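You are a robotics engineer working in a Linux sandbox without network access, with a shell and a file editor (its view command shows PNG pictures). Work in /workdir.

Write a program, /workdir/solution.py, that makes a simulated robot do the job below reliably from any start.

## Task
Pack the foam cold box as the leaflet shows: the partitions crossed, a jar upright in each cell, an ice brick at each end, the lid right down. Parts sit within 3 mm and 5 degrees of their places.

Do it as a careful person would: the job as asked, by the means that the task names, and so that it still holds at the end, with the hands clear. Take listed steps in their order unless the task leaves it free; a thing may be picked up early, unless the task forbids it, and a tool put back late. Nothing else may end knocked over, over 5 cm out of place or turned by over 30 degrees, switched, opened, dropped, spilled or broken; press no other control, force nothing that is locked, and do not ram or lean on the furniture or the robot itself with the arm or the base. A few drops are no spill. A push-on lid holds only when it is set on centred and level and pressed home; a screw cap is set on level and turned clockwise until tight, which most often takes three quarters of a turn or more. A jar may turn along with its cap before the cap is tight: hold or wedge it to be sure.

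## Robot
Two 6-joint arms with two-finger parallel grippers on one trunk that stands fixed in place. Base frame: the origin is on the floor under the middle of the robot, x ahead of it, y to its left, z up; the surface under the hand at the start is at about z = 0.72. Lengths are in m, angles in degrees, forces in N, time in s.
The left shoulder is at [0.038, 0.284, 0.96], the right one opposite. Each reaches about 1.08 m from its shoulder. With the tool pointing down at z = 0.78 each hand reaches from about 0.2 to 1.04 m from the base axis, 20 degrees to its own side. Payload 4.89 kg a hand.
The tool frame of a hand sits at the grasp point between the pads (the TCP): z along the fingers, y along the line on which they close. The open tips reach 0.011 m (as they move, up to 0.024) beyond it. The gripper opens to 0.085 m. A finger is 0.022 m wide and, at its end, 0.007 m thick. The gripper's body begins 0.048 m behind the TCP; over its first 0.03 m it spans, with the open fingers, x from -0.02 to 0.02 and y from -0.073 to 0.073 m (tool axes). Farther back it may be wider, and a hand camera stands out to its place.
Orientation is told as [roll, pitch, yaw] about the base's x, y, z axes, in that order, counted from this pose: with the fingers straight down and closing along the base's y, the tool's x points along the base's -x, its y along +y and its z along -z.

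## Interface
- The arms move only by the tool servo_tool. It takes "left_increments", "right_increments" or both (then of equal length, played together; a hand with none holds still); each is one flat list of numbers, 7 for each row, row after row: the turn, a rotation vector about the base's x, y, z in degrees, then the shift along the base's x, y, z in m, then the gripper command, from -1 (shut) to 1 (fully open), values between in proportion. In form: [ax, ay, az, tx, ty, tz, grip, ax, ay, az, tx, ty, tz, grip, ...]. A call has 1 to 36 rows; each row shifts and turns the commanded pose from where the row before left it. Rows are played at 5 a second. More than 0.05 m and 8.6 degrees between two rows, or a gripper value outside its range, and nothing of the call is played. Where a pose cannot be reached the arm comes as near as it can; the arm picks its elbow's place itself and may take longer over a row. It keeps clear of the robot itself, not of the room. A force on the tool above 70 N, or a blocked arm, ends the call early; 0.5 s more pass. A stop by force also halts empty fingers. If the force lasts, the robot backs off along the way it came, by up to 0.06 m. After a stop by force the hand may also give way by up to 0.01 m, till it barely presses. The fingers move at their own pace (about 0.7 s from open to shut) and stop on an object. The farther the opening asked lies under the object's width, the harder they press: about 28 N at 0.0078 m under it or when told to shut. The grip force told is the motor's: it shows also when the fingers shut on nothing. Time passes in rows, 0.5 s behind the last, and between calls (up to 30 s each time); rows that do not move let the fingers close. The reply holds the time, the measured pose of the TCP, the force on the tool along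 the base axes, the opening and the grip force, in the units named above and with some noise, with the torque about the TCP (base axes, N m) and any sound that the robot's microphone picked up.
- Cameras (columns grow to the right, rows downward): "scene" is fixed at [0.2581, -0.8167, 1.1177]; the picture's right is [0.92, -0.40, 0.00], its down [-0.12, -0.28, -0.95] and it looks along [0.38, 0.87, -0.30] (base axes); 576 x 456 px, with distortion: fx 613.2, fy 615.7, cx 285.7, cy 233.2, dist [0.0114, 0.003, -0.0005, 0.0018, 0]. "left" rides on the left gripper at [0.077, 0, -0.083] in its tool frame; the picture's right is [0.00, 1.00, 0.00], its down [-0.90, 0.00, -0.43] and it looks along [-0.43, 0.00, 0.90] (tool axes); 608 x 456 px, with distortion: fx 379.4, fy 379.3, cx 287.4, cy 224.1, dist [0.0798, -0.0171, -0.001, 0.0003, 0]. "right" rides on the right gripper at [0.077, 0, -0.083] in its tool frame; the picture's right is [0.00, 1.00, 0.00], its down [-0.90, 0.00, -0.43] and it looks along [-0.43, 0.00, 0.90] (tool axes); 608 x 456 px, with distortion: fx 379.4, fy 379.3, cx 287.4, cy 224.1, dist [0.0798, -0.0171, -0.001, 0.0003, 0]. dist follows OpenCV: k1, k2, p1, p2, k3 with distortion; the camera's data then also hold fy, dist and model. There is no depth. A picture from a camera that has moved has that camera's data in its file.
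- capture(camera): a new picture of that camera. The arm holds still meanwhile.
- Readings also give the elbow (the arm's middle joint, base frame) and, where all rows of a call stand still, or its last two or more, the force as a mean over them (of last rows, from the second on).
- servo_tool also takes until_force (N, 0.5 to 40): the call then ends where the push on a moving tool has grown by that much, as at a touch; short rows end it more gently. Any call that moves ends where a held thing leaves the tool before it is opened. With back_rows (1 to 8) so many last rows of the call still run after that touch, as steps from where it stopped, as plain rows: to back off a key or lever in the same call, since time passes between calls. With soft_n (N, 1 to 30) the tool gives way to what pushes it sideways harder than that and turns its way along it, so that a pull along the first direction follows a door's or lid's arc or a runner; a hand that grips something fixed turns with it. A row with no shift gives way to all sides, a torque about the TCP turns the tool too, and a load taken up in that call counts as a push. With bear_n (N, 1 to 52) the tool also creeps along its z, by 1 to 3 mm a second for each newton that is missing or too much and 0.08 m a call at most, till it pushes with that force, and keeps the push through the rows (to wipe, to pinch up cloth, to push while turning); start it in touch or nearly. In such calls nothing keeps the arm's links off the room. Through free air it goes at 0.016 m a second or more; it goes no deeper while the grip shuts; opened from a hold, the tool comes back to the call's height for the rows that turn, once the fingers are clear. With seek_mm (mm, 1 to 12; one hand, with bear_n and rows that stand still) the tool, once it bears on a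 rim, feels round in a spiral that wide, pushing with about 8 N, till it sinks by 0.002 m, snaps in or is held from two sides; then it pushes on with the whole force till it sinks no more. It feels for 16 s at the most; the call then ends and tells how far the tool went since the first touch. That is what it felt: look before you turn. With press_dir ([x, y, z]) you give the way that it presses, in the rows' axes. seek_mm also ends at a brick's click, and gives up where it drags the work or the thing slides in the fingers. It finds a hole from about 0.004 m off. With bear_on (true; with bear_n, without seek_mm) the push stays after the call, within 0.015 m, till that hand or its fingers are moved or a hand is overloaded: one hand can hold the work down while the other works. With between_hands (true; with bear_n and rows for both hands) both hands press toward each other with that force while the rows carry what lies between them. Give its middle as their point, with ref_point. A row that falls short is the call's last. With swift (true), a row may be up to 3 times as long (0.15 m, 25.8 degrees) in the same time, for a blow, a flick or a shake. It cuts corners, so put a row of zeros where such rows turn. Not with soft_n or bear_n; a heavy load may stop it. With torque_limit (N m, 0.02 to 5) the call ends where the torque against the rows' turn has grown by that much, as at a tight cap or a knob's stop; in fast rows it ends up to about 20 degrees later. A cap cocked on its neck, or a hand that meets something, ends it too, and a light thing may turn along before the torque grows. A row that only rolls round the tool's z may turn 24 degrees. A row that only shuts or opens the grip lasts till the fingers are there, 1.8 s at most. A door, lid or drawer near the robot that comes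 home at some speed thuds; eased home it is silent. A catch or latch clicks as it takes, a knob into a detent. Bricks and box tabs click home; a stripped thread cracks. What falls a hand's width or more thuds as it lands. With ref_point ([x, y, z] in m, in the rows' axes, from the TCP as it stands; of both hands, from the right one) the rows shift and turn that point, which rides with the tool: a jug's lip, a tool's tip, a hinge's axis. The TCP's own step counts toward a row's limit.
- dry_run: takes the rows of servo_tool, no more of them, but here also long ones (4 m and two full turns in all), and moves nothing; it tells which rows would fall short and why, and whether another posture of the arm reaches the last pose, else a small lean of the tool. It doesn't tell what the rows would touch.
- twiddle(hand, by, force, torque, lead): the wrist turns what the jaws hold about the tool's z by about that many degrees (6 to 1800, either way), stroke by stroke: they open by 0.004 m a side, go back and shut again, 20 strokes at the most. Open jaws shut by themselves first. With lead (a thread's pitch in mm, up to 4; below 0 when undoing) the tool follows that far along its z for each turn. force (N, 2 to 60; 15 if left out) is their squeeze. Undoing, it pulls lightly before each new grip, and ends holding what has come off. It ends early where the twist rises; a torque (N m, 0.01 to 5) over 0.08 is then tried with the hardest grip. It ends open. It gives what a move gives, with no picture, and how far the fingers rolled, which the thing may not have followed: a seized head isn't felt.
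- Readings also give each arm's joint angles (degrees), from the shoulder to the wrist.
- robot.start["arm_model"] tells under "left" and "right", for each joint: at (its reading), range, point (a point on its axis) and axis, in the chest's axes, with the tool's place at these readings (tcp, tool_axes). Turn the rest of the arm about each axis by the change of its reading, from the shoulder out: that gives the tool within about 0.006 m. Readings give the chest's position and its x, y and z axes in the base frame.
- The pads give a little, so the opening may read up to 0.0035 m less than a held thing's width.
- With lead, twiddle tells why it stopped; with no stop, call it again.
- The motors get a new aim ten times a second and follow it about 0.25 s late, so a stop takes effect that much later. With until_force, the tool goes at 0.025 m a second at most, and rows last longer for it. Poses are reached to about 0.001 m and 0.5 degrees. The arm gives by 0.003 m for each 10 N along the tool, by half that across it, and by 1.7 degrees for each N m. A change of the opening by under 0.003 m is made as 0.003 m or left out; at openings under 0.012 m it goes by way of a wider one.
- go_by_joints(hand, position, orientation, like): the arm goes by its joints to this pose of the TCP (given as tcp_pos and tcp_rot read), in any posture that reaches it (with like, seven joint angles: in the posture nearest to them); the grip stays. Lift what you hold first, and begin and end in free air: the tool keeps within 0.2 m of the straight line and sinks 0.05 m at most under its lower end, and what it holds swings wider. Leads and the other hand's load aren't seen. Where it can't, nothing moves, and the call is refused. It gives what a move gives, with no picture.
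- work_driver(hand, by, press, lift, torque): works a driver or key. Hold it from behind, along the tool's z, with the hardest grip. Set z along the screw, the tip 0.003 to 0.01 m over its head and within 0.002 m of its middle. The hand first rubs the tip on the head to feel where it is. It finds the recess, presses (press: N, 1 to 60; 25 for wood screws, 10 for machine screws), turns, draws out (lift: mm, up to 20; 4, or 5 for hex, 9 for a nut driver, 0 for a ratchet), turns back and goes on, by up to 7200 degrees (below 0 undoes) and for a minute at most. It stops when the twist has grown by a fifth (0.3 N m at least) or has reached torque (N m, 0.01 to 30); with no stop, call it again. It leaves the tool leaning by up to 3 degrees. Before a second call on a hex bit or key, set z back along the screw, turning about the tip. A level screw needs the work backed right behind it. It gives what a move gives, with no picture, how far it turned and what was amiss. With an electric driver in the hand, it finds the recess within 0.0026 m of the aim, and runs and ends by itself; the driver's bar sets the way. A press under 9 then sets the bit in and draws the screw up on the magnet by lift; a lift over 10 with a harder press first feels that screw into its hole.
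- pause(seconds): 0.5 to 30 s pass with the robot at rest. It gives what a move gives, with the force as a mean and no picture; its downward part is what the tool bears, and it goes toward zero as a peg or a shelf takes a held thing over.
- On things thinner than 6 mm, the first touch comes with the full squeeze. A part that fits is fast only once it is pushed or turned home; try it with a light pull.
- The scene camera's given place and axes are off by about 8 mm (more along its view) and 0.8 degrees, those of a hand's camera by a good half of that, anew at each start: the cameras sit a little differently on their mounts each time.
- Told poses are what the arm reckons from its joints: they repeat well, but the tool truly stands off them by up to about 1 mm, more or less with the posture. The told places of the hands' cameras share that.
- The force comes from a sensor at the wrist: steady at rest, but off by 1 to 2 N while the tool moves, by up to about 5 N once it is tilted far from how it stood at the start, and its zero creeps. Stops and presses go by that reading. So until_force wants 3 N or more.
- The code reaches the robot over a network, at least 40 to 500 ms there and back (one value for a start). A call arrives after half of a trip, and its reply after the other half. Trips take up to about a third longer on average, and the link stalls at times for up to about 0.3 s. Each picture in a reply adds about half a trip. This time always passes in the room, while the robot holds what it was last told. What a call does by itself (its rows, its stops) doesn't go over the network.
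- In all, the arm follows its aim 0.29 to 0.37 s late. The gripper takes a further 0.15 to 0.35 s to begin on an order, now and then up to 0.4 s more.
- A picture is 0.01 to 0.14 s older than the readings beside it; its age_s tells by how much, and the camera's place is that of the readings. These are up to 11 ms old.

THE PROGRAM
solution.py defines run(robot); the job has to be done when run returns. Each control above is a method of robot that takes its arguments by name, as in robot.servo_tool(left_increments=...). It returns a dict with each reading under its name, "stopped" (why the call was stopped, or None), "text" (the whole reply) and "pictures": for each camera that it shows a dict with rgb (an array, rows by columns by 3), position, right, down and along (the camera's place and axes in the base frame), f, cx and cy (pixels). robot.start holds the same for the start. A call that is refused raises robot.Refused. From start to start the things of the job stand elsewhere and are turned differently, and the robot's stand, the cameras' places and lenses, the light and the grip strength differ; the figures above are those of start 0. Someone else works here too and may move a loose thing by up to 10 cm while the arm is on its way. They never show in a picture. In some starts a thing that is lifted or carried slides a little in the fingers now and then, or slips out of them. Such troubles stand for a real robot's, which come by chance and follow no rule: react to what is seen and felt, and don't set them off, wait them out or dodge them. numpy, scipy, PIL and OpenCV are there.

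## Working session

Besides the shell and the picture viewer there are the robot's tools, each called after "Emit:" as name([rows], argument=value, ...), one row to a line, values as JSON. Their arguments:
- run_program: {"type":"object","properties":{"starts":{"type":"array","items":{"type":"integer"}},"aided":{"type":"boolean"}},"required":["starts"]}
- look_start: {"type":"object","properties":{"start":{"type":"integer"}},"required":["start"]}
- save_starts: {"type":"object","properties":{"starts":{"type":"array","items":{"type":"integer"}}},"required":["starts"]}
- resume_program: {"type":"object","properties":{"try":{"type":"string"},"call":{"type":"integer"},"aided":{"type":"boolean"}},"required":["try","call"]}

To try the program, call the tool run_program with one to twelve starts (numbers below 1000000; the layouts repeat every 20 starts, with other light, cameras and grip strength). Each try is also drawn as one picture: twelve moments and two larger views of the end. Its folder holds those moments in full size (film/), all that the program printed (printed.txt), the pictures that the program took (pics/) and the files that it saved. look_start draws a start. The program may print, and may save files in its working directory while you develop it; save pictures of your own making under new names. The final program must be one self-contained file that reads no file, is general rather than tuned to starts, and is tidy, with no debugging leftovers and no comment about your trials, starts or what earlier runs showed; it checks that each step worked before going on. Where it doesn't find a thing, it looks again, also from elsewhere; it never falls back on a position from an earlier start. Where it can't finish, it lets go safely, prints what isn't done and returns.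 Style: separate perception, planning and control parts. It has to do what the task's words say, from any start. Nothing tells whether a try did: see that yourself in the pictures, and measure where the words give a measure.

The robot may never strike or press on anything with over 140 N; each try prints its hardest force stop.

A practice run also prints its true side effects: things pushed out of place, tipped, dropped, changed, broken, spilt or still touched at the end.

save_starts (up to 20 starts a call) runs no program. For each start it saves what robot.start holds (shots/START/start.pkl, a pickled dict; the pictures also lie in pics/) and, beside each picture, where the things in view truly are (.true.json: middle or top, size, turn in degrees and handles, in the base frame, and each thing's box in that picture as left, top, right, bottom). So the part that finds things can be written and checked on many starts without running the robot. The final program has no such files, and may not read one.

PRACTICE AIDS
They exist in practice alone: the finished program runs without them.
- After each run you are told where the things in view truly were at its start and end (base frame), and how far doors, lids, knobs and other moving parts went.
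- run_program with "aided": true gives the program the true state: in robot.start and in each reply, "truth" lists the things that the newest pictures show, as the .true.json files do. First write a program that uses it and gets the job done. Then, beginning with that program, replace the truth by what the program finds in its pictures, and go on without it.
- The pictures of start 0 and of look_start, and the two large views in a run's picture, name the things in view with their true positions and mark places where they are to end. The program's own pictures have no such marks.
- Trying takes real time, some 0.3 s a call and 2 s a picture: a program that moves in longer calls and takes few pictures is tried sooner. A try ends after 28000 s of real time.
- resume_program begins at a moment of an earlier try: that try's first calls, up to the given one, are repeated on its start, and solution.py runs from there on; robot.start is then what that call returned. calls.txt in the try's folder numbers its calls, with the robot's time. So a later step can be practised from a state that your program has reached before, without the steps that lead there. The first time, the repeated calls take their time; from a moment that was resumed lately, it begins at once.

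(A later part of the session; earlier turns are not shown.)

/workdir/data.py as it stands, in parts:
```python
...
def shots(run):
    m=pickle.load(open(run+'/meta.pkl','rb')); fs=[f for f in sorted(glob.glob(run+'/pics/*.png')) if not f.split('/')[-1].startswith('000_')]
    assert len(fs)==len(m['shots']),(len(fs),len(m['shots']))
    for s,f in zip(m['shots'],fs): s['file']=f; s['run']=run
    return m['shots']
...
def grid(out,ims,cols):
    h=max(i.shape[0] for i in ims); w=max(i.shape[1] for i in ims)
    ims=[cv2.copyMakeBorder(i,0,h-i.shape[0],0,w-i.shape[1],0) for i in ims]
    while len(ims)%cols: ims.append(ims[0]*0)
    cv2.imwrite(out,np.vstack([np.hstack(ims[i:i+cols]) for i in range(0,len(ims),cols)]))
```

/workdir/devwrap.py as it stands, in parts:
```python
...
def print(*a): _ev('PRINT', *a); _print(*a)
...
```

```bash
cd /workdir && sed -n 420,490p src/f_job.py; cat devwrap.py; cat sub.py
```

```text
        seat = self.box @ LID_PLACE.pose
        view = hand.look_from(box_viewpoint(at_height(self.box, TABLE + 0.04), *OVERHEAD_VIEW))
        fit = spot(LID, view, seat, FREE, rises=(0.004, 0.012, 0.024), wanted=lambda pose: not self.loose(pose))
        if fit:
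            pose = facing(levelled(fit.pose), np.clip(yaw_of(self.lid_home), -20, 20))
            self.grasp(hand, LID, pose, self.choose_lean(hand, LID_PLACE, pose) or 0)
            hand.load.origin = self.lid_home
            self.put_back(hand)
        self.lid_home = None

    # ---- The whole

    def step(self):
        """Looks at how things stand and does the next thing; tells whether that finished the job."""
        for hand in reversed(self.hands):
            if not hand.calibrated:
                self.calibrate(self.use(hand))
        if self.lid_home is not None:
            self.clear_box()
        views = self.look_into_box(self.use(self.active))
        self.inspect(views)
        for shape in (BRICK, JAR):
            if self.homes[shape] and any(place.shape is shape and place not in self.packed for place in CONTENTS):
                guess = fit_fallen(shape, [view for view, _ in views], self.scene(), self.box, 0.13, 0.085)
                if guess is not None and inside(self.box, guess @ frame(shape.middle), 0.02) and self.retrieve(shape, guess):
                    return False
        if not self.undone:
            self.close_box()
            return True
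        place = self.undone[0]
        if place in self.packed:
            self.reseat(self.active, place)
        else:
            self.insert(self.take(place), place)
        return False

    def make_safe(self):
        """Sets down whatever is held and lifts the hands clear."""
        for hand in self.hands:
            for _ in range(3):
                try:
                    if hand.load:
                        self.use(hand)
                        self.put_back(hand)
                    hand.rise()
                    break
                except Setback as setback:
                    print(f"Setback: {setback}.")

    def run(self):
        setbacks, done = Counter(), False
        for _ in range(32):
            try:
                done = self.step()
            except Setback as setback:
                print(f"Setback: {setback}.")
                setbacks[str(setback)] += 1
                self.make_safe()
            if done or any(count > (1 if "to be seen" in text else 4) for text, count in setbacks.items()):
                break
        for hand in self.hands:
            hand.park()
        missing = ", ".join(place.shape.name for place in self.undone + [LID_PLACE])
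        print("Done: the box is packed and the lid is right down." if done else f"Not in place: {missing}.")


def run(robot):
    Packer(robot).run()


# ---- development logging only
import pickle, traceback, time as _time
_LOG, _SHOTS, _EV = [], [], []
_NAMES = {'foam cold box': BOX, 'foam lid': LID, 'short partition': SHORT_CARD, 'long partition': LONG_CARD, 'crab roe jar': JAR, 'blue ice brick': BRICK}
_T = [None]
_stack = lambda: '/'.join(f.name for f in traceback.extract_stack()[:-2] if f.filename == traceback.extract_stack()[-1].filename and f.name not in ('run', 'step', '_w', '_play', '_look', '<genexpr>', '<listcomp>', 'travel'))
def _err(shape, pose):
    best = None
    for t in _T[0] or []:
        if _NAMES.get(t['name']) is shape:
            c = t['centre']; T = upright(c[0], c[1], c[2] - t['size'][2] / 2, t['yaw'] + (90 if shape is BRICK else 0))
            d = relative(T, pose) if not shape.round else relative(upright(*T[:3, 3]), pose)
            e = [round(float(x), 1) for x in (*d[:3, 3] * 1000, 0 if shape.round else wrap(yaw_of(d)))]
            if best is None or np.hypot(*e[:2]) < np.hypot(*best[:2]): best = e
    return best
def _ev(*a): _EV.append((len(_LOG), len(_SHOTS) - 1, ' '.join(str(x) for x in a)))
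def _fit(shape, f): return 'None' if f is None else 'v%.2f s%.2f w%.2f err %s' % (f.visible, f.support, f.weakest, _err(shape, f.pose))
def _wrap(name, fn):
    real = globals()[name]
    def _w(*a, **k):
        r = real(*a, **k); fn(r, *a, **k); return r
    globals()[name] = _w
_wrap('spot', lambda r, shape, *a, **k: _ev('spot', _stack(), shape.name, _fit(shape, r)))
_wrap('fit_held', lambda r, shape, *a, **k: _ev('held', shape.name, _fit(shape, r), 'tilt %.1f' % tilt_of(r.pose)))
_wrap('fit_packed', lambda r, shape, view, pose: r and _ev('packed', shape.name, _fit(shape, r)))
_wrap('calibrate', lambda r, v, f: _ev('calib', len(v), (r[0][:3, 3] * 1000).round(1), _err(BOX, r[1]), 'rms %.2f' % r[2]))
_wrap('clings', lambda r, *a: _ev('clings', r))
_wrap('consensus', lambda r, shape, poses: poses and _ev('consensus', shape.name, len(poses), [tuple((p[:2, 3] * 1000).round(1).tolist()) for p in poses], r is not None))
def _refine(r, shape, *a, **k):
    caller = traceback.extract_stack()[-3].name
    if hasattr(Packer, caller): _ev('refine', caller, shape.name, _fit(shape, r))
_wrap('refine', _refine)
def _note(shape, matched, share, pose):
    c = apply(pose, shape.middle); T = [t for t in _T[0] or [] if _NAMES.get(t['name']) is shape]
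    t = min(T, key=lambda t: np.linalg.norm(c - t['centre'])) if T else None
    _ev('fallen', _stack(), shape.name, 'm%.0f s%.2f' % (matched, share), c.round(3), 'tilt %.0f' % tilt_of(pose), t and ('err', ((c - t['centre']) * 1000).round(0), t['tilt']))
_cp = Packer.choose_pickup
def _w(s, shape, pose):
    h, g = _cp(s, shape, pose); t = pose @ g.tool
    _ev('pickup', h.side, 'lean %.0f twist %.0f slant %.0f' % (180 - tilt_of(t), twist_of(t), g.slant), g.width, round(g.opening, 3), apply(g.tool, (0, 0, tip_length(g.width))).round(3)); return h, g
Packer.choose_pickup = _w
_ho = Packer.hand_over
def _w(s, giver, g, turn):
    _ev('handover', giver.side, 'slant %.0f twists %.0f %.0f' % (g.slant, twist_of(turn @ np.linalg.inv(giver.load.pose)), twist_of(turn @ g.tool)), g.width, round(g.opening, 3), apply(g.tool, (0, 0, tip_length(g.width))).round(3))
    return _ho(s, giver, g, turn)
Packer.hand_over = _w
_DROPS = 0
_print = print
def print(*a): _ev('PRINT', *a); _print(*a)
_press = Hand.press
def _w(s, tool, force):
    r = _press(s, tool, force); _ev('press', force, round(r, 4)); return r
Hand.press = _w
class _Robot:
    def __init__(s, r): s.r = r; s.start = r.start; s.Refused = r.Refused; s.hands = {}; _T[0] = r.start.get('truth'); s.n = 0; s.loads = []; s.rows = 0
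    def sabotage(s, k):
        if not hasattr(s, 'rng'):
            s.rng = np.random.default_rng(int(s.start['pictures']['left']['rgb'].sum())); s.drops = {int(i): s.rng.uniform(3.5, 15) for i in s.rng.choice(8, _DROPS, replace=False)}
        side = 'left' if 'left_increments' in k else 'right'; h = s.hands[side]; tag = _stack()
        if not h.load or h.load.shape not in (JAR, BRICK) or 'retrieve' in tag or not tag.startswith(('take/rise', 'insert/move')): return
        if not any(l is h.load for l in s.loads): s.loads.append(h.load); s.rows = 0
        at = s.drops.get(len(s.loads) - 1); inc = np.reshape(k[side + '_increments'], (-1, 7))
        if at is not None and s.rows + len(inc) > at:
            j = max(int(at - s.rows), 0); inc = np.vstack([inc, np.tile([0, 0, 0, 0, 0, 0, -1.], (3, 1))]); inc[j:j + 3, 6] = 2 * (h.width + 0.004) / .085 - 1
            k[side + '_increments'] = inc[:36].ravel().tolist(); del s.drops[len(s.loads) - 1]; _ev('PRINT Setback-dropper', h.load.shape.name, tag, j, len(inc))
        s.rows += len(inc)
    def servo_tool(s, **k):
        if _DROPS: s.sabotage(k)
        o = s.r.servo_tool(**k); _T[0] = o.get('truth'); s.n += 1
        side = 'left' if 'left_increments' in k else 'right'; inc = np.reshape(k[side + '_increments'], (-1, 7))
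        _LOG.append(dict(side=side, tag=_stack(), n=s.n, w=(inc[0, 6] + 1) / 2 * .085, kw={a: b for a, b in k.items() if 'incr' not in a}, o=o)); return o
    def dry_run(s, **k):
        o = s.r.dry_run(**k); s.n += 1
        if 'fall short' in o['text']: _ev('dry', o['text'][:150])
        return o
    def capture(s, camera):
        o = s.r.capture(camera=camera); _T[0] = o.get('truth'); s.n += 1
        p = dict(o['pictures'][camera]); p.pop('rgb'); h = s.hands[camera]
        _SHOTS.append(dict(name=_stack(), side=camera, pic=p, truth=_T[0], tcp=h.pose, w=h.width, mount=h.mount, call=len(_LOG), n=s.n, box=s.packer.box,
                           load=h.load and (h.load.shape.name, h.load.pose))); return o
def run(robot):
    r = _Robot(robot); r.packer = p = Packer(r); r.hands = {h.side: h for h in p.hands}
    try: p.run()
    except Exception: _ev('CRASH', traceback.format_exc()); raise
    finally: pickle.dump(dict(log=_LOG, shots=_SHOTS, ev=_EV), open('meta.pkl', 'wb'))
def sub(f,*pairs):
    s=open(f).read()
    for a,b in pairs:
        assert a in s,(f,a)
        s=s.replace(a,b)
    open(f,'w').write(s)
def between(f,a,b,new):
    s=open(f).read(); i=s.index(a); j=s.index(b,i) if b else len(s)
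    open(f,'w').write(s[:i]+new+s[j:])
```

```bash
cd /workdir && cat src/c_vision.py
```

```text
class View:
    """A hand camera's picture, with the parts of it that are hidden."""

    def __init__(self, picture, mount=np.eye(4)):
        u, _, vt = np.linalg.svd(np.array([picture["right"], picture["down"], picture["along"]], float).T)
        self.told = frame(picture["position"], u @ vt)
        self.pose = self.told @ mount
        self.focal = np.array([picture["f"], picture.get("fy", picture["f"])])
        self.centre = np.array([picture["cx"], picture["cy"]])
        self.distortion = picture.get("dist", np.zeros(5))
        self.rgb = cv2.GaussianBlur(np.asarray(picture["rgb"], np.float32), (0, 0), 0.7)
        self.clear = np.zeros(self.rgb.shape[:2], np.float32)
        self.clear[3:-3, 3:-3] = 1
        self.channels = {}

    def flat(self, points, camera=None):
        """Points as an ideal camera of focal length 1 sees them."""
        camera = self.pose if camera is None else camera
        local = (points - camera[:3, 3]) @ camera[:3, :3]
        return local[..., :2] / np.maximum(local[..., 2:], 0.005)

    def project(self, points, camera=None):
        x, y = np.moveaxis(self.flat(points, camera), -1, 0)
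        k1, k2, p1, p2, k3 = self.distortion
        r2 = np.minimum(x * x + y * y, 1.5)
        radial = 1 + r2 * (k1 + r2 * (k2 + r2 * k3))
        bent = [x * radial + 2 * p1 * x * y + p2 * (r2 + 2 * x * x),
                y * radial + 2 * p2 * x * y + p1 * (r2 + 2 * y * y)]
        return np.stack(bent, -1) * self.focal + self.centre

    def hide(self, points, margin=6):
        hull = cv2.convexHull(np.clip(self.project(points), -5000, 5000).astype(np.int32))
        cv2.fillConvexPoly(self.clear, hull, 0)
        cv2.polylines(self.clear, [hull], True, 0, 2 * margin)

    def hide_fingers(self, tool, opening):
        tip, inner = tip_length(opening), opening / 2
        finger = [(0.011, inner, tip), (0.011, inner + 0.008, tip), (0.014, inner + 0.016, tip - 0.016),
                  (0.016, inner + 0.02, tip - 0.04), (-0.011, inner, tip), (-0.02, inner, -0.048)]
        linkage = [(0.02, inner, tip - 0.04), (0.02, inner + 0.03, tip - 0.04), (0.02, 0.075, -0.048),
                   (-0.02, 0.075, -0.048), (-0.02, inner - 0.012, -0.048)]
        for part, side in itertools.product((finger, linkage), (-1, 1)):
            self.hide(apply(tool, np.array(part) * (1, side, 1)))

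    def channel(self, name):
        if name not in self.channels:
            total = self.rgb.sum(axis=2) + 20
            self.channels[name] = np.log(total) if name == "light" else self.rgb @ np.float32(HUES[name]) / total
        return self.channels[name]

    def paints(self):
        """How much each pixel looks like each paint, from -1 to 1; near 0 where it is too dark to tell."""
        levels = np.log(self.rgb + 6)
        colour = levels[..., ::2] - levels[..., 1:2]
        brightness = self.rgb.sum(axis=2)
        neutral = (np.abs(colour).max(axis=2) < 0.35) & (brightness >= np.median(brightness))
        colour -= np.median(colour[neutral], axis=0) if neutral.any() else 0
        likeness = []
        for first, last, width in COLOURS.values():
            span, offset = np.subtract(last, first), colour - first
            offset = offset - np.clip(offset @ span / (span @ span), 0, 1)[..., None] * span
            likeness.append(2 / (1 + ((offset ** 2).sum(axis=2) / width ** 2) ** 3) - 1)
        plain = np.minimum(-np.max(likeness, axis=0), 0.1)
        return np.float32([plain, *likeness] * np.clip(brightness / 50 - 0.3, 0, 1))

    def without_parts(self):
        """The same view with everything hidden that has the colours of the jars and bricks."""
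        vivid = cv2.morphologyEx(np.uint8(self.paints[0] < -0.3), cv2.MORPH_OPEN, np.ones((5, 5)))
        view = copy.copy(self)
        view.clear = self.clear * (cv2.dilate(cv2.morphologyEx(vivid, cv2.MORPH_CLOSE, np.ones((25, 25))), np.ones((5, 5))) == 0)
        return view


def sample(image, pixels):
    """Interpolates an image at pixel positions of any shape; zero outside it."""
    grid = np.float32(np.clip(pixels, -100, 5000)).reshape(len(pixels), -1, 2)
    return cv2.remap(image, grid[..., 0], grid[..., 1], cv2.INTER_LINEAR).reshape(pixels.shape[:-1])


def outline(piece, pose, view, spacing):
    """Points of the piece's silhouette, about `spacing` pixels apart, and its direction at them."""
    flat = view.flat(apply(pose, piece.points)) * view.focal
    ring = cv2.convexHull(np.float32(flat), returnPoints=False)[:, 0]
    ring = np.append(ring, ring[0])
    run = np.append(0, np.cumsum(np.linalg.norm(np.diff(flat[ring], axis=0), axis=1)))
    count = int(np.clip(run[-1] / spacing, 16, 400))
    stations = (np.arange(count) + 0.5) * run[-1] / count
    side = np.searchsorted(run, stations) - 1
    corners = piece.points[ring]
    along = corners[side + 1] - corners[side]
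    points = corners[side] + along * ((stations - run[side]) / np.diff(run)[side])[:, None]
    return points, along / np.linalg.norm(along, axis=1, keepdims=True)


def outward(start, end):
    """Unit normals of an outline's steps from `start` to `end`."""
    step = end - start
    return step[:, ::-1] * (1, -1) / np.maximum(np.linalg.norm(step, axis=1, keepdims=True), 1e-12)


@dataclass
class Edges:
    """Visible outline points of a shape and the edges found beside them."""
    points: np.ndarray
    normals: np.ndarray
    pixels: np.ndarray
    found: np.ndarray
    visible: float

    def misfit(self, view, pose, camera=None):
        return ((view.project(apply(pose, self.points), camera) - self.pixels) * self.normals).sum(axis=1)


def find_edges(shape, pose, view, reach, floor=-np.inf):
    """Looks `reach` pixels to both sides of the outline above the height `floor`."""
    offsets = np.arange(-reach - 1, reach + 1.1, 0.5)
    columns, total = [], 0
    for piece in shape.pieces:
        points, along = outline(piece, pose, view, spacing=5)
        placed = apply(pose, points)
        pixels = view.project(placed)
        normals = outward(pixels, view.project(apply(pose, points + 1e-4 * along)))
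        total += np.sum(placed[:, 2] > floor)
        keep = (placed[:, 2] > floor) & (sample(view.clear, pixels[:, None])[:, 0] > 0.99)
        if not keep.any():
            continue
        points, pixels, normals = points[keep], pixels[keep], normals[keep]
        across = pixels[:, None] + offsets[:, None] * normals[:, None]
        strip = across[:, :, None] + np.arange(-2, 3)[:, None] * (normals[:, ::-1] * (1, -1))[:, None, None]
        profile = sample(view.channel(piece.channel), strip).mean(axis=2)
        slope = piece.sign * (profile[:, :-2] - profile[:, 2:]) / EDGE_SLOPE[piece.channel]
        before, middle, after = slope[:, :-2], slope[:, 1:-1], slope[:, 2:]
        peak = (middle > 1) & (middle >= before) & (middle > after) & (sample(view.clear, across)[:, 2:-2] > 0.5)
        merit = peak * np.sqrt(np.abs(middle)) * np.exp(-(offsets[2:-2] / reach) ** 2)
        best = np.arange(len(points)), merit.argmax(axis=1)
        bend = np.minimum(before[best] - 2 * middle[best] + after[best], -1e-6)
        offset = offsets[2:-2][best[1]] + 0.25 * np.clip((before[best] - after[best]) / bend, -1, 1)
        columns.append((points, normals, pixels + offset[:, None] * normals, merit[best] > 0))
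    if not columns:
        return Edges(np.zeros((0, 3)), np.zeros((0, 2)), np.zeros((0, 2)), np.zeros(0, bool), 0.0)
    points, normals, pixels, found = (np.concatenate(column) for column in zip(*columns))
    return Edges(points, normals, pixels, found, len(points) / total)


@dataclass
class Fit:
    pose: np.ndarray
    visible: float      # the share of the outline that is in view
    support: float      # the share of that which lies on edges
    weakest: float      # the same, for the ends or the sides alone, whichever is less
    edges: Edges = field(repr=False)


LEVEL = np.array([0.01, 0.01, 0.0002, 0.02, 0.02, 5.0])
FREE = np.array([0.01, 0.01, 0.005, 1.5, 1.5, 5.0])


def refine(shape, pose, view, leeway=LEVEL, reaches=(8, 5, 3, 2.5, 2.5), floor=-np.inf):
    """Draws a pose onto the picture's edges; `leeway` is how far it may be off along and about its axes."""
    pivot = upright(z=shape.top)
    leeway = np.array(leeway) * ((1, 1, 1, 1, 1, 1e-3) if shape.round else 1)

    def moved(step):
        return pose @ pivot @ nudge(step * leeway) @ upright(z=-shape.top)

    step = np.zeros(6)
    for reach in reaches:
        edges = find_edges(shape, moved(step), view, reach, floor)
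        misfit = edges.misfit(view, moved(step))
        slopes = np.array([edges.misfit(view, moved(step + 0.01 * axis)) - misfit for axis in np.eye(6)]).T / 0.01
        change = np.zeros(6)
        for scale in np.geomspace(reach, reach / 4, 5):
            weights = 0.3 * edges.found / (1 + ((misfit + slopes @ change) / scale) ** 2) ** 2
            weighted = slopes.T * weights
            change = np.linalg.solve(weighted @ slopes + np.eye(6), -weighted @ misfit - step)
        step += change
    return judge(shape, moved(step), view, floor)


def judge(shape, pose, view, floor=-np.inf):
    edges = find_edges(shape, pose, view, 2.5, floor)
    misfit = edges.misfit(view, pose)
    edges.found &= np.abs(misfit) < 1.6
    glare = sample(view.channel("light"), edges.pixels[:, None])[:, 0] > np.log(755) if len(misfit) else False
    weights = np.where(glare & ~edges.found, 0.33, 1.0)
    support = edges.found.sum() / max(weights.sum(), 1)
    say = np.array([edges.misfit(view, pose @ upright(*shift)) - misfit for shift in np.eye(2) * 1e-4]) ** 2
    say *= weights / (say.sum(axis=0) + 1e-12)
    weakest = np.min((say @ edges.found + 3 * support) / (say.sum(axis=1) + 3))
    return Fit(pose, edges.visible, support, weakest, edges)


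class Plan:
    """A view redrawn as seen from straight above, true to scale at one height."""
    CELL = 0.002

    def __init__(self, view, height, centre, half):
        self.view, self.height = view, height
        self.size = 2 * int(half / self.CELL) + 1
        self.corner = np.asarray(centre[:2]) - self.size // 2 * self.CELL
        rows, columns = np.mgrid[:self.size, :self.size] * self.CELL
        self.pixels = view.project(np.stack([columns + self.corner[0], rows + self.corner[1],
                                             np.full_like(rows, height)], -1))
        self.clear = cv2.erode(np.float32(sample(view.clear, self.pixels) > 0.99), np.ones((5, 5)))
        self.fields = {}

    def cells(self, points):
        eye = self.view.pose[:3, 3]
        on_plane = eye + (points - eye) * ((self.height - eye[2]) / (points[:, 2:] - eye[2]))
        return (on_plane[:, :2] - self.corner) / self.CELL

    def directions(self, name):
        """Which way the channel grows at each cell: a unit vector at an edge, shorter elsewhere."""
        if name not in self.fields:
            image = sample(cv2.GaussianBlur(self.view.channel(name), (0, 0), 1.0), self.pixels)
            growth = np.stack([cv2.Sobel(image, -1, 1, 0), cv2.Sobel(image, -1, 0, 1)], -1) / 8
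            length = np.sqrt((growth ** 2).sum(axis=2) + (1.5 * EDGE_SLOPE[name]) ** 2)
            self.fields[name] = cv2.GaussianBlur(growth * (self.clear / length)[..., None], (0, 0), 0.7)
        return self.fields[name]

    def likeness(self, shape, pose, span, floor):
        """How well the shape's outline agrees with the edges, for shifts of up to `span` cells."""
        total, count = np.zeros((2 * span + 1, 2 * span + 1), np.float32), 1
        for piece in shape.pieces:
            points, along = outline(piece, pose, self.view, spacing=9)
            placed = apply(pose, points)
            above = placed[:, 2] > floor
            cells = self.cells(placed[above])
            normals = outward(cells, self.cells(apply(pose, points + 1e-4 * along)[above]))
            directions = self.directions(piece.channel)
            windows = np.lib.stride_tricks.sliding_window_view(directions, total.shape, axis=(0, 1))
            first = np.clip(np.round(cells).astype(int) - span, 0, len(windows) - 1)
            total += piece.sign * np.tensordot(np.float32(normals), windows[first[:, 1], first[:, 0]], 2)
            count += len(cells)
        return total / count


def detect(shape, view, centre, radius, yaws=None, rest=None, leeway=LEVEL, floor=-np.inf, most=8):
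    """Fits of the shape standing within `radius` of `centre`, the likeliest first."""
    rest = shape.rest if rest is None else rest
    extent = np.linalg.norm(shape.points[:, :2], axis=1).max()
    if shape.round:
        yaws = [0.0]
    elif yaws is None:
        yaws = np.arange(0, 180, np.degrees(0.006 / extent))
    span = int(min(radius, 0.04) / Plan.CELL)
    plan = Plan(view, rest + shape.top, centre, radius + extent + 0.1)
    tiles = int(np.ceil(radius / 0.08 - 0.5))
    guesses = []
    for shift in itertools.product(np.arange(-tiles, tiles + 1) * 0.08, repeat=2):
        x, y = np.add(centre[:2], shift)
        if np.any(np.abs(view.flat(np.array([x, y, plan.height]))) > (0.9, 0.7)):
            continue
        scores = np.array([plan.likeness(shape, upright(x, y, rest, yaw), span, floor) for yaw in yaws])
        best = scores.max(axis=0)
        for row, column in np.argwhere((best > 0.2) & (best == cv2.dilate(best, np.ones((7, 7))))):
            guesses.append((best[row, column], upright(x + (column - span) * Plan.CELL, y + (row - span) * Plan.CELL,
                                                       rest, yaws[scores[:, row, column].argmax()])))
    fits = []
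    for _, guess in sorted(guesses, key=lambda guess: -guess[0]):
        if len(fits) < most and all(apart(guess, fit.pose) > 0.012 for fit in fits):
            fits.append(refine(shape, guess, view, leeway, (5, 3, 2.5, 2.5), floor))
    return sorted(fits, key=lambda fit: -fit.support * np.sqrt(fit.visible))


def convincing(shape, fit, view):
    if fit.support < shape.sure or fit.weakest < 0.75 * shape.sure or fit.visible < 0.2:
        return False
    if shape.rival is None:
        return True
    yaws = yaw_of(fit.pose) + np.array([-2, 0, 2])
    return not any(rival.support > max(shape.rival.sure, fit.support - 0.04)
                   for rival in detect(shape.rival, view, fit.pose[:3, 3], 0.024, yaws, most=2))


def spot(shape, view, guess, leeway=LEVEL, rises=(0.0,), wanted=lambda pose: True, wide=True):
    """The thing at or near a guessed pose, or else the nearest one in the picture; None if there is none."""
    def search(radius, yaws, most):
        fits = [fit for rise in rises
                for fit in detect(shape, view, guess[:3, 3], radius, yaws, guess[2, 3] + rise, leeway, most=most)]
        if yaws is not None:
            fits.append(refine(shape, guess, view, leeway, (5, 3, 2.5, 2.5)))
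        return [fit for fit in fits if wanted(fit.pose) and convincing(shape, fit, view)]

    fits = search(0.024, yaw_of(guess) + np.arange(-6, 7, 1.5), 2)
    if not fits and wide:
        fits = search(0.16, None, 6)
    if not fits:
        return None
    nearest = min(fits, key=lambda fit: apart(fit.pose, guess))
    best = max((fit for fit in fits if apart(fit.pose, nearest.pose) < 0.03), key=lambda fit: fit.support)
    if abs(wrap(yaw_of(best.pose) - yaw_of(guess), period=360)) > 90:
        best.pose = best.pose @ upright(yaw=180)
    return best


def fit_held(shape, view, pose):
    """A part in the fingers, which may have slid down and swung since it was at `pose`."""
    leeway, best = (0.002, 0.001, 0.004, 0.3, 1.5, 0.5), None
    for swing in (0, -6, 6, -12, 12):
        swung = pose @ nudge((0, 0, shape.top, 0, swing, 0)) @ upright(z=-shape.top)
        for slide in np.arange(0, 0.017, 0.004):
            fit = refine(shape, upright(z=-slide) @ swung, view, leeway)
            best = fit if best is None or fit.support > best.support + 0.05 * bool(swing) else best
        if best.support > 0.8:
            break
    return best


def clings(shape, view, pose, gap):
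    """Whether a part let go at `pose` has gone aside with one of the fingers, which opened by the vector `gap`."""
    leeway = (0.001, 0.0007, 0.001, 0.3, 0.3, 0.3)
    stayed, *aside = (refine(shape, frame(side * gap) @ pose, view, leeway, (4, 2.5, 2.5)) for side in (0, -1, 1))
    return max(fit.support for fit in aside) > max(stayed.support, 0.6)


def fit_packed(shape, view, pose):
    """A part standing in the box at about `pose`, by what shows of its top; None if it isn't there."""
    floor = pose[2, 3] + shape.top - (0.016 if shape.round else 0.006)
    leeway = (0.003, 0.003, 0.0002, 0.02, 0.02, 2.0)
    fits = detect(shape, view, pose[:3, 3], 0.012, [yaw_of(pose)], pose[2, 3], leeway, floor, most=1)
    best = max(fits + [refine(shape, pose, view, leeway, (5, 3, 2.5, 2.5), floor)], key=lambda fit: fit.support)
    return best if best.support > 0.5 else None


def calibrate(views, fits):
    """The camera's true place on its mount and the box's pose, from views of the box; also the misfit in pixels."""
    leeway = np.array([0.004, 0.004, 0.007, 0.5, 0.5, 0.5])
    corners = BOX.pieces[0].points
    seen = [view.project(apply(fit.pose, corners)) for view, fit in zip(views, fits)]
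    first = upright(*fits[0].pose[:2, 3], TABLE, yaw_of(fits[0].pose))

    def unpack(values):
        return nudge(values[:6] * leeway), first @ upright(values[6] / 100, values[7] / 100, 0, values[8])

    def misfits(values):
        mount, box = unpack(values)
        return np.concatenate([(view.project(apply(box, corners), view.told @ mount) - pixels).ravel()
                               for view, pixels in zip(views, seen)])

    values = least_squares(lambda values: np.append(misfits(values), values[:6]), np.zeros(9), loss="soft_l1").x
    return (*unpack(values), np.sqrt(np.mean(misfits(values) ** 2)))


# ============================================================================
# Perception of a part that has fallen and may lie any way up: by its colours.
# ============================================================================

def cloud(scene, spacing):
    """Surface points of a list of (shape, pose), and their paints."""
    return (np.vstack([apply(pose, shape.skin(spacing)[0]) for shape, pose in scene]),
            np.concatenate([shape.skin(spacing)[2] for shape, _ in scene]))


class Traces:
    """The colours in a view that the known scene does not account for, and how far off that scene is."""

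    def __init__(self, view, scene):
        self.view, self.eye = view, view.pose[:3, 3]
        points, paints = cloud(scene, 0.002)
        ranges = np.linalg.norm(points - self.eye, axis=1)
        nearest = np.full(view.clear.shape, 1e5, np.float32)
        np.minimum.at(nearest, self.pixels(points), np.round(ranges * 1000) * 8 + paints)
        nearest = cv2.erode(nearest, np.ones((5, 5)))
        self.range = np.where(view.clear > 0.5, nearest // 8 / 1000, 0)
        likeness = view.paints * view.clear
        for paint in range(1, len(PAINTS)):
            expected = cv2.dilate(np.uint8(nearest % 8 == paint), np.ones((7, 7))) > 0
            likeness[paint, expected] = np.minimum(likeness[paint, expected], 0)
        self.likeness = np.array([cv2.GaussianBlur(image, (0, 0), 2.0) for image in likeness])

    def pixels(self, points):
        """Rows and columns; what is out of the picture falls on its hidden border."""
        pixels = np.clip(self.view.project(points) + 0.5, 0, np.array(self.view.clear.shape[::-1]) - 1).astype(int)
        return pixels[..., 1], pixels[..., 0]

    def haze(self, shape, points):
        """How much of the shape's colours shows round each point."""
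        paints = [paint for paint in set(shape.skin(0.009)[2]) if paint]
        return cv2.blur(np.float32(self.likeness[paints].max(axis=0) > 0.3), (41, 41))[self.pixels(points)]

    def compare(self, points, normals, paints):
        """The picture area that each point of a skin stands for, and how well its paint is matched."""
        sight = self.eye - points
        ranges = np.linalg.norm(sight, axis=-1)
        pixels = self.pixels(points)
        facing = np.maximum((sight * normals).sum(axis=-1), 0) / ranges * (ranges < self.range[pixels] + 0.005)
        return facing / ranges ** 2, np.maximum(self.likeness[(paints, *pixels)], -np.minimum(4 * facing ** 2, 1))


def fit_fallen(shape, views, scene, around, half_x, half_y):
    """The pose of a part that is not in the known scene, in a rectangle round a pose; None if none shows."""
    traces = [Traces(view, scene) for view in views]
    random = np.random.default_rng(0)

    def voxels(points):
        cells = (points - on_table(around)[:3, 3] + (0.36, 0.36, 0.003)) / 0.003
        return tuple(np.moveaxis(np.clip(cells, 0, (239, 239, 79)).astype(int), -1, 0))

    taken = np.zeros((240, 240, 80), bool)
    taken[..., 0] = taken[voxels(cloud(scene, 0.002)[0])] = True

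    def compare(places, turns, spacing):
        points, normals, paints = shape.skin(spacing)
        points, normals = (points - shape.middle) @ turns.mT + places[..., None, :], normals @ turns.mT
        area, match = np.moveaxis([trace.compare(points, normals, paints) for trace in traces], 1, 0)
        return area, match, paints, taken[voxels(points - 0.004 * normals)].mean(axis=-1)

    def merit(places, turns, spacing):
        area, match, _, overlap = compare(places, turns, spacing)
        gain = (area * match).sum(axis=(0, -1))
        return gain - 4 * overlap * np.abs(gain)

    def moved(places, turns, steps):
        twists = Rotation.from_rotvec(0.35 * steps[..., 3:].reshape(-1, 3)).as_matrix()
        return places + 0.01 * steps[..., :3], turns @ twists.reshape(*steps.shape[:-1], 3, 3)

    places = apply(on_table(around), random.uniform((-half_x, -half_y, 0.013), (half_x, half_y, 0.125), (40000, 3)))
    pull = np.mean([trace.haze(shape, places) for trace in traces], axis=0)
    if pull.max() < 0.15:
        return None
    places = random.choice(places, 2000, p=pull ** 3 / np.sum(pull ** 3))
    turns = Rotation.random(len(places), random).as_matrix()
    merits = merit(places, turns, 0.008)
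    for size, keep in zip(np.geomspace(1, 0.15, 20), np.geomspace(80, 8, 20).astype(int)):
        best = np.argsort(-merits)[:keep]
        steps = random.normal(size=(keep, 24, 6)) * size
        steps[:, :2] = 0
        places, turns = moved(places[best, None], turns[best, None], steps)
        turns[:, 1] = turns[:, 1] @ DOWN
        merits = merit(places, turns, 0.008)
        best = np.arange(keep), merits.argmax(axis=1)
        places, turns, merits = places[best], turns[best], merits[best]
    place, turn = places[merits.argmax()], turns[merits.argmax()]
    step, spread = np.zeros(6), 0.1 * np.eye(6)
    for _ in range(16):
        steps = random.multivariate_normal(step, spread, 100)
        best = steps[np.argsort(-merit(*moved(place, turn, steps), 0.003))[:16]]
        step, spread = best.mean(axis=0), (best - step).T @ (best - step) / len(best)
    place, turn = moved(place, turn, step)
    turn = max((turn, turn @ DOWN), key=lambda turn: merit(place, turn, 0.002))
    area, match, paints, _ = compare(place, turn, 0.004)
    matched = (area * match)[:, paints > 0].sum() / len(views)
    share = matched / (area[:, paints > 0].sum() / len(views) + 1e-9)
    _note(shape, matched, share, frame(place - turn @ shape.middle, turn))
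    return frame(place - turn @ shape.middle, turn) if matched > 200 and share > 0.4 else None


def _note(*a):
    pass
```

```bash
cd /workdir && ls runs | tail -8; cat data.py dev.py showlog.py summ.py; python3 showlog.py runs/016_start43 0 10000 'fallen |pickup|handover |PRINT|CRASH' | grep -v ' dry ' | cut -c1-220
```

```text
011_start39
011_start40
011_start41
015_start38
016_start35
016_start38
016_start42
016_start43
import pickle,glob,cv2,numpy as np
def shots(run):
    m=pickle.load(open(run+'/meta.pkl','rb')); fs=[f for f in sorted(glob.glob(run+'/pics/*.png')) if not f.split('/')[-1].startswith('000_')]
    assert len(fs)==len(m['shots']),(len(fs),len(m['shots']))
    for s,f in zip(m['shots'],fs): s['file']=f; s['run']=run
    return m['shots']
def pic(s): return dict(s['pic'],rgb=cv2.imread(s['file'])[:,:,::-1].copy())
def grid(out,ims,cols):
    h=max(i.shape[0] for i in ims); w=max(i.shape[1] for i in ims)
    ims=[cv2.copyMakeBorder(i,0,h-i.shape[0],0,w-i.shape[1],0) for i in ims]
    while len(ims)%cols: ims.append(ims[0]*0)
    cv2.imwrite(out,np.vstack([np.hstack(ims[i:i+cols]) for i in range(0,len(ims),cols)]))
import glob,time
exec(''.join(open(f).read() for f in sorted(glob.glob('/workdir/src/[abc]_*.py'))))
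from data import *
NAMES={'foam cold box':BOX,'foam lid':LID,'short partition':SHORT_CARD,'long partition':LONG_CARD,'crab roe jar':JAR,'blue ice brick':BRICK}
def truths(T,shape):
    out=[]
    for t in T:
        if NAMES.get(t['name']) is shape:
            c=t['centre']; out.append(upright(c[0],c[1],c[2]-t['size'][2]/2,t['yaw']+(90 if shape is BRICK else 0)))
    return out
def mkview(s,mount=np.eye(4)):
    v=View(pic(s),mount); v.hide_fingers(s['tcp'],s['w']); return v
def err(p,t):
    d=relative(t,p); return np.r_[d[:3,3]*1000,wrap(yaw_of(d)),tilt_of(d)].round(1)
def draw(v,fits,k=1.0,text='',crop=None):
    im=v.rgb[:,:,::-1]; im=(np.clip(im/np.percentile(im,99.5),0,1)**.7*255).astype(np.uint8)
    im=im.copy(); im[v.clear<.5]=im[v.clear<.5]//2+np.uint8([40,0,40])
    o=np.zeros(2)
    if crop: im=im[crop[1]:crop[3],crop[0]:crop[2]]; o=np.array(crop[:2])
    im=cv2.resize(im,None,fx=k,fy=k,interpolation=cv2.INTER_CUBIC)
    for f in fits:
        for p,ok in zip(v.project(apply(f.pose,f.edges.points)),f.edges.found):
            cv2.circle(im,tuple(np.round(((p-o+.5)*k-.5)*8).astype(int)),8,(0,255,0) if ok else (0,0,255),-1,cv2.LINE_AA,3)
    cv2.putText(im,text,(3,14),0,.5,(0,255,255)); return im
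def calib_run(S,side,verbose=False):
    vs=[];fs=[];m=np.eye(4); ss=[]
    for s in S:
        if s['side']==side and s['name'].startswith('cal'):
            v=mkview(s,m); t=truths(s['truth'],BOX)[0]
            c=[f for dz in ((-.012,-.008,-.004,0,.004,.008,.012) if not vs else (-.003,0,.003)) for f in detect(BOX,v,t[:3,3],0.03,yaws=yaw_of(t)+np.arange(-3,4,1.5),rest=TABLE+dz,leeway=FREE,most=1)]
            f=max(c,key=lambda f:f.support)
            if verbose: print(s['name'],err(f.pose,t),round(f.visible,2),sorted([round(g.support,2) for g in c])[::-1])
            vs.append(v); fs.append(f); ss.append(s)
            m,b,rms=calibrate(vs,fs)
    if verbose: print(side,(m[:3,3]*1000).round(1),Rotation.from_matrix(m[:3,:3]).as_rotvec(degrees=True).round(2),err(b,t),round(rms,2))
    return m,b,vs,fs,ss
import pickle,sys,re,numpy as np
def show(run,a=0,b=9999,pat='',calls=True):
    m=pickle.load(open(run+'/meta.pkl','rb')); prev={}; ev=m.get('ev',[])
    def out(s):
        if re.search(pat,s): print(s)
    for i,l in enumerate(m['log']+[None]):
        if a<=i<b:
            for c,k,t in ev:
                if c==i: out('   [%d] %s'%(k,t))
        if l is None: break
        o=l['o']; s=l['side']
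        cur={(t['name'][:9],tuple(t['centre']),t.get('yaw'),t.get('tilt')) for t in o.get('truth',[]) if t['name'].split()[-1] in('box','partition','jar','brick','lid')}
        ch=[c for c in cur if c not in prev]
        for c in cur: prev[c]=1
        if a<=i<b and calls:
            out(' '.join(str(x) for x in (i,s[0],l['tag'][-34:],o[s+'_tcp_pos'],'Fz',o[s+'_ft_force'][2],'w',o[s+'_gripper_width'],o[s+'_gripper_force'],(o['stopped'] or '')[28:58],ch if i else '')))
if __name__=='__main__': show(sys.argv[1],int(sys.argv[2]),int(sys.argv[3]),*sys.argv[4:5])
import pickle,sys,glob,re,numpy as np
NOM={'short partition':[(0,0)],'long partition':[(0,0)],'crab roe jar':[(a*34.8,b*30.8) for a in(-1,1) for b in(-1,1)],'blue ice brick':[(90.5,0),(-90.5,0)]}
def final(m):
    for s in m['shots'][::-1]:
        T=s['truth'] or []; b=[t for t in T if t['name']=='foam cold box']
        if b and 'inspect' in s['name']: break
    else: return ''
    b=b[0]; a=np.radians(b['yaw']); out=[]
    for t in T:
        if t['name'] in NOM:
            d=(np.array(t['centre'])-b['centre'])*1000; u,v=d[0]*np.cos(a)+d[1]*np.sin(a),-d[0]*np.sin(a)+d[1]*np.cos(a)
            if abs(u)<130 and abs(v)<85:
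                e=min(np.hypot(u-x,v-y) for x,y in NOM[t['name']]); z=d[2]-{'s':4,'l':4,'c':15,'b':14}[t['name'][0]]
                out.append('%s%.1f'%(t['name'][0],e)+('/z%.0f'%z if abs(z)>.5 else '')+('/t%d'%t['tilt'] if t['tilt']>1 else ''))
    return ' '.join(out)
for r in sorted(glob.glob('runs/%s_*'%sys.argv[1])):
    m=pickle.load(open(r+'/meta.pkl','rb'))
    ev=[t for _,_,t in m['ev']]
    print(r[5:],final(m),'| reseats',sum(l['tag'].startswith('reseat/shut_on/set') for l in m['log']),'clings',sum(t=='clings True' for t in ev),[t[6:] for t in ev if t.startswith('press')])
    if len(sys.argv)>2:
        for c,k,t in m['ev']:
            if t.startswith(('PRINT Set','CRASH')): print('    ',c,k,t[6:])
   [44] PRINT Setback-dropper jar insert/move/play/servo_tool 2 17
   [44] PRINT Setback: the jar slipped out of the fingers.
   [49] PRINT Setback-dropper jar insert/move/play/servo_tool 9 13
   [49] PRINT Setback: the jar slipped out of the fingers.
   [62] PRINT Setback-dropper ice brick insert/move/play/servo_tool 0 19
   [62] PRINT Setback: the ice brick slipped out of the fingers.
   [79] PRINT Setback: the ice brick does not go in.
   [95] fallen take/sightings/fit_fallen ice brick m1538 s0.80 [ 0.795 -0.283  0.751] tilt 94 ('err', array([-2.,  2.,  4.]), 90)
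   [98] fallen take/sightings/retrieve/fit_fallen ice brick m2062 s0.34 [ 0.796 -0.283  0.746] tilt 96 ('err', array([-1.,  2., -1.]), 90)
   [99] fallen take/sightings/fit_fallen ice brick m1454 s0.66 [ 0.793 -0.284  0.755] tilt 90 ('err', array([-4.,  1.,  8.]), 90)
   [102] fallen take/sightings/retrieve/fit_fallen ice brick m2030 s0.34 [ 0.796 -0.283  0.747] tilt 100 ('err', array([-1.,  2.,  0.]), 90)
   [103] fallen take/sightings/fit_fallen ice brick m1105 s0.78 [ 0.801 -0.29   0.738] tilt 86 ('err', array([ 4., -5., -9.]), 90)
   [106] fallen take/sightings/retrieve/fit_fallen ice brick m2578 s0.38 [ 0.797 -0.283  0.747] tilt 97 ('err', array([-0.,  2., -0.]), 90)
   [107] fallen take/sightings/fit_fallen ice brick m957 s0.65 [ 0.728 -0.199  0.872] tilt 104 ('err', array([-69.,  86., 125.]), 90)
   [110] fallen take/sightings/retrieve/fit_fallen ice brick m2060 s0.73 [ 0.796 -0.283  0.749] tilt 96 ('err', array([-1.,  2.,  2.]), 90)
   [110] pickup right lean 6 twist -6 slant 90 0.066 0.084 [-0.023  0.012  0.033]
   [110] PRINT Setback: the fingers met something on the way to the fallen ice brick.
   [114] fallen take/sightings/fit_fallen ice brick m1525 s0.81 [ 0.796 -0.284  0.747] tilt 90 ('err', array([-1.,  1., -0.]), 90)
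   [117] fallen take/sightings/retrieve/fit_fallen ice brick m2222 s0.35 [ 0.796 -0.283  0.747] tilt 97 ('err', array([-1.,  2.,  0.]), 90)
   [118] fallen take/sightings/fit_fallen ice brick m1467 s0.66 [ 0.792 -0.284  0.758] tilt 89 ('err', array([-5.,  1., 11.]), 90)
   [121] fallen take/sightings/retrieve/fit_fallen ice brick m1939 s0.33 [ 0.796 -0.283  0.746] tilt 97 ('err', array([-1.,  2., -1.]), 90)
   [122] fallen take/sightings/fit_fallen ice brick m1046 s0.62 [ 0.719 -0.202  0.888] tilt 112 ('err', array([-78.,  83., 141.]), 90)
   [125] fallen take/sightings/retrieve/fit_fallen ice brick m1905 s0.73 [ 0.796 -0.283  0.75 ] tilt 93 ('err', array([-1.,  2.,  3.]), 90)
   [125] pickup right lean 4 twist -6 slant 90 0.066 0.084 [-0.023 -0.012  0.033]
   [126] fallen take/sightings/fit_fallen ice brick m1037 s0.74 [ 0.808 -0.237  0.74 ] tilt 96 ('err', array([ 4., -2., -3.]), 90)
   [129] fallen take/sightings/retrieve/fit_fallen ice brick m3676 s0.59 [ 0.806 -0.236  0.742] tilt 89 ('err', array([ 2., -1., -1.]), 90)
   [129] pickup right lean 6 twist 90 slant 90 0.066 0.084 [ 0.023 -0.012  0.033]
   [129] handover right slant 0 twists -0 0 0.026 0.044 [-0.04   0.     0.034]
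   [131] fallen take/sightings/fit_fallen ice brick m1173 s0.54 [ 0.767 -0.088  0.869] tilt 80 ('err', array([-28.,  64., 132.]), 90)
   [134] fallen take/sightings/retrieve/fit_fallen ice brick m1858 s0.67 [ 0.795 -0.155  0.74 ] tilt 87 ('err', array([-0., -3.,  3.]), 90)
   [134] pickup right lean 3 twist 14 slant 90 0.066 0.084 [0.023 0.005 0.033]
   [134] handover right slant 0 twists -0 0 0.026 0.044 [-0.04   0.     0.021]
   [145] PRINT Done: the box is packed and the lid is right down.
```

```bash
cd /workdir && python3 -c "
from data import *
S=shots('runs/016_start43')
grid('tmp/g.png',[cv2.imread(S[i]['file']) for i in (96,97,98,108,109,110)],3)
for i in (96,108):
  for t in S[i]['truth']:
    if 'brick' in t['name'] or 'tape' in t['name'] or 'tray' in t['name']: print(i,t['name'],t['centre'],t['size'],t['yaw'],t['tilt'])
"; python3 showlog.py runs/016_start43 0 10000 '.' | grep -v ' dry ' | awk '/\[7[0-9]\]/{p=1} /\[80\]/{p=0} p' | cut -c1-250 | head -90
```

```text
96 blue ice brick [0.75, 0.15, 0.769] [0.026, 0.112, 0.071] -91.0 0
96 blue ice brick [0.797, -0.285, 0.747] [0.026, 0.112, 0.071] 97.0 90
96 red tape gun [0.753, -0.395, 0.749] [0.307, 0.125, 0.058] -2.0 0
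96 jar tray [0.724, -0.188, 0.727] [0.18, 0.3, 0.014] -94.0 0
108 blue ice brick [0.75, 0.15, 0.769] [0.026, 0.112, 0.071] -91.0 0
108 blue ice brick [0.797, -0.285, 0.747] [0.026, 0.112, 0.071] 97.0 90
108 jar tray [0.724, -0.188, 0.727] [0.18, 0.3, 0.014] -94.0 0
108 red tape gun [0.753, -0.395, 0.749] [0.307, 0.125, 0.058] -2.0 0
   [70] held ice brick v0.54 s0.85 w0.80 err [-0.2, -0.4, 0.2, 1.0] tilt 0.3
   [70] spot insert/track_box box None
145 r k_box/find_box/look_from/move/play [0.7382, 0.0589, 0.9825] Fz -1.3 w 0.026 23.2  []
   [71] spot insert/track_box/find_box box v0.88 s0.86 w0.75 err [0.5, 0.3, -0.1, 0.1]
146 r insert/move/play [0.7518, 0.1488, 0.8922] Fz -0.7 w 0.026 24.1  []
   [72] held ice brick v0.57 s0.88 w0.84 err [-0.3, -0.4, 0.2, 0.9] tilt 0.3
   [72] spot insert/track_box box None
147 r k_box/find_box/look_from/move/play [0.7382, 0.0586, 0.9823] Fz -1.4 w 0.026 24.1  [('blue ice ', (0.737, 0.059, 0.949), -90.0, 0)]
   [73] spot insert/track_box/find_box box v0.88 s0.89 w0.82 err [0.5, 0.5, -0.0, 0.1]
148 r insert/move/play [0.7515, 0.1491, 0.8916] Fz -1.0 w 0.026 23.7  [('blue ice ', (0.751, 0.15, 0.859), -91.0, 0)]
   [74] held ice brick v0.55 s0.88 w0.83 err [-0.1, -0.2, -0.3, 0.9] tilt 0.3
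   [74] spot insert/track_box box None
149 r k_box/find_box/look_from/move/play [0.7383, 0.0591, 0.9823] Fz -0.8 w 0.026 23.7  [('blue ice ', (0.738, 0.06, 0.944), -90.0, 0)]
   [75] spot insert/track_box/find_box box v0.88 s0.90 w0.84 err [0.4, 0.4, -0.1, 0.0]
150 r insert/move/play [0.751, 0.1489, 0.8916] Fz -1.0 w 0.026 23.7  [('blue ice ', (0.75, 0.15, 0.853), -91.0, 1)]
   [76] held ice brick v0.65 s0.86 w0.80 err [0.1, -0.7, 0.8, 0.6] tilt 0.2
   [76] spot insert/track_box box None
151 r /find_box/look_from/rise/move/play [0.751, 0.1488, 0.8973] Fz -1.3 w 0.026 23.6  [('blue ice ', (0.75, 0.149, 0.859), -91.0, 1)]
152 r k_box/find_box/look_from/move/play [0.7381, 0.0585, 0.9826] Fz -2.0 w 0.026 24.1  [('blue ice ', (0.737, 0.059, 0.944), -90.0, 0)]
   [77] spot insert/track_box/find_box box v0.89 s0.88 w0.79 err [0.5, 0.4, -0.1, 0.0]
153 r insert/move/play [0.7515, 0.1492, 0.8966] Fz -0.6 w 0.026 23.7  [('blue ice ', (0.751, 0.15, 0.858), -91.0, 0)]
   [78] held ice brick v0.66 s0.79 w0.70 err [-0.2, -0.9, 1.1, 1.0] tilt 0.1
   [78] spot insert/track_box box None
154 r k_box/find_box/look_from/move/play [0.7388, 0.0586, 0.9827] Fz -1.7 w 0.026 24.0  [('blue ice ', (0.738, 0.059, 0.944), -90.0, 0)]
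   [79] spot insert/track_box/find_box box v0.88 s0.91 w0.85 err [0.7, 0.2, 0.0, 0.0]
   [79] PRINT Setback: the ice brick does not go in.
155 r make_safe/put_back/move/play [0.813, -0.1544, 0.9007] Fz -1.0 w 0.026 23.5  [('blue ice ', (0.812, -0.154, 0.862), -95.0, 0)]
156 r make_safe/put_back/lower/play [0.813, -0.1545, 0.798] Fz -0.8 w 0.026 24.4 d): the force on the tool chan [('blue ice ', (0.797, -0.285, 0.747), 98.0, 90), ('blue ice ', (0.812, -0.154, 0.76), -95.0, 0)]
157 r _back/let_go/set_opening/rest/play [0.8125, -0.1547, 0.798] Fz 0.6 w 0.0364 0.1  [('blue ice ', (0.812, -0.154, 0.759), -95.0, 0), ('blue ice ', (0.797, -0.285, 0.747), 107.0, 90)]
158 r make_safe/rise/move/play [0.8125, -0.1546, 0.8804] Fz 0.7 w 0.0364 0.0  []
159 r o_box/find_box/look_from/move/play [0.7377, 0.0586, 0.9826] Fz 0.6 w 0.0851 0.0  []
```

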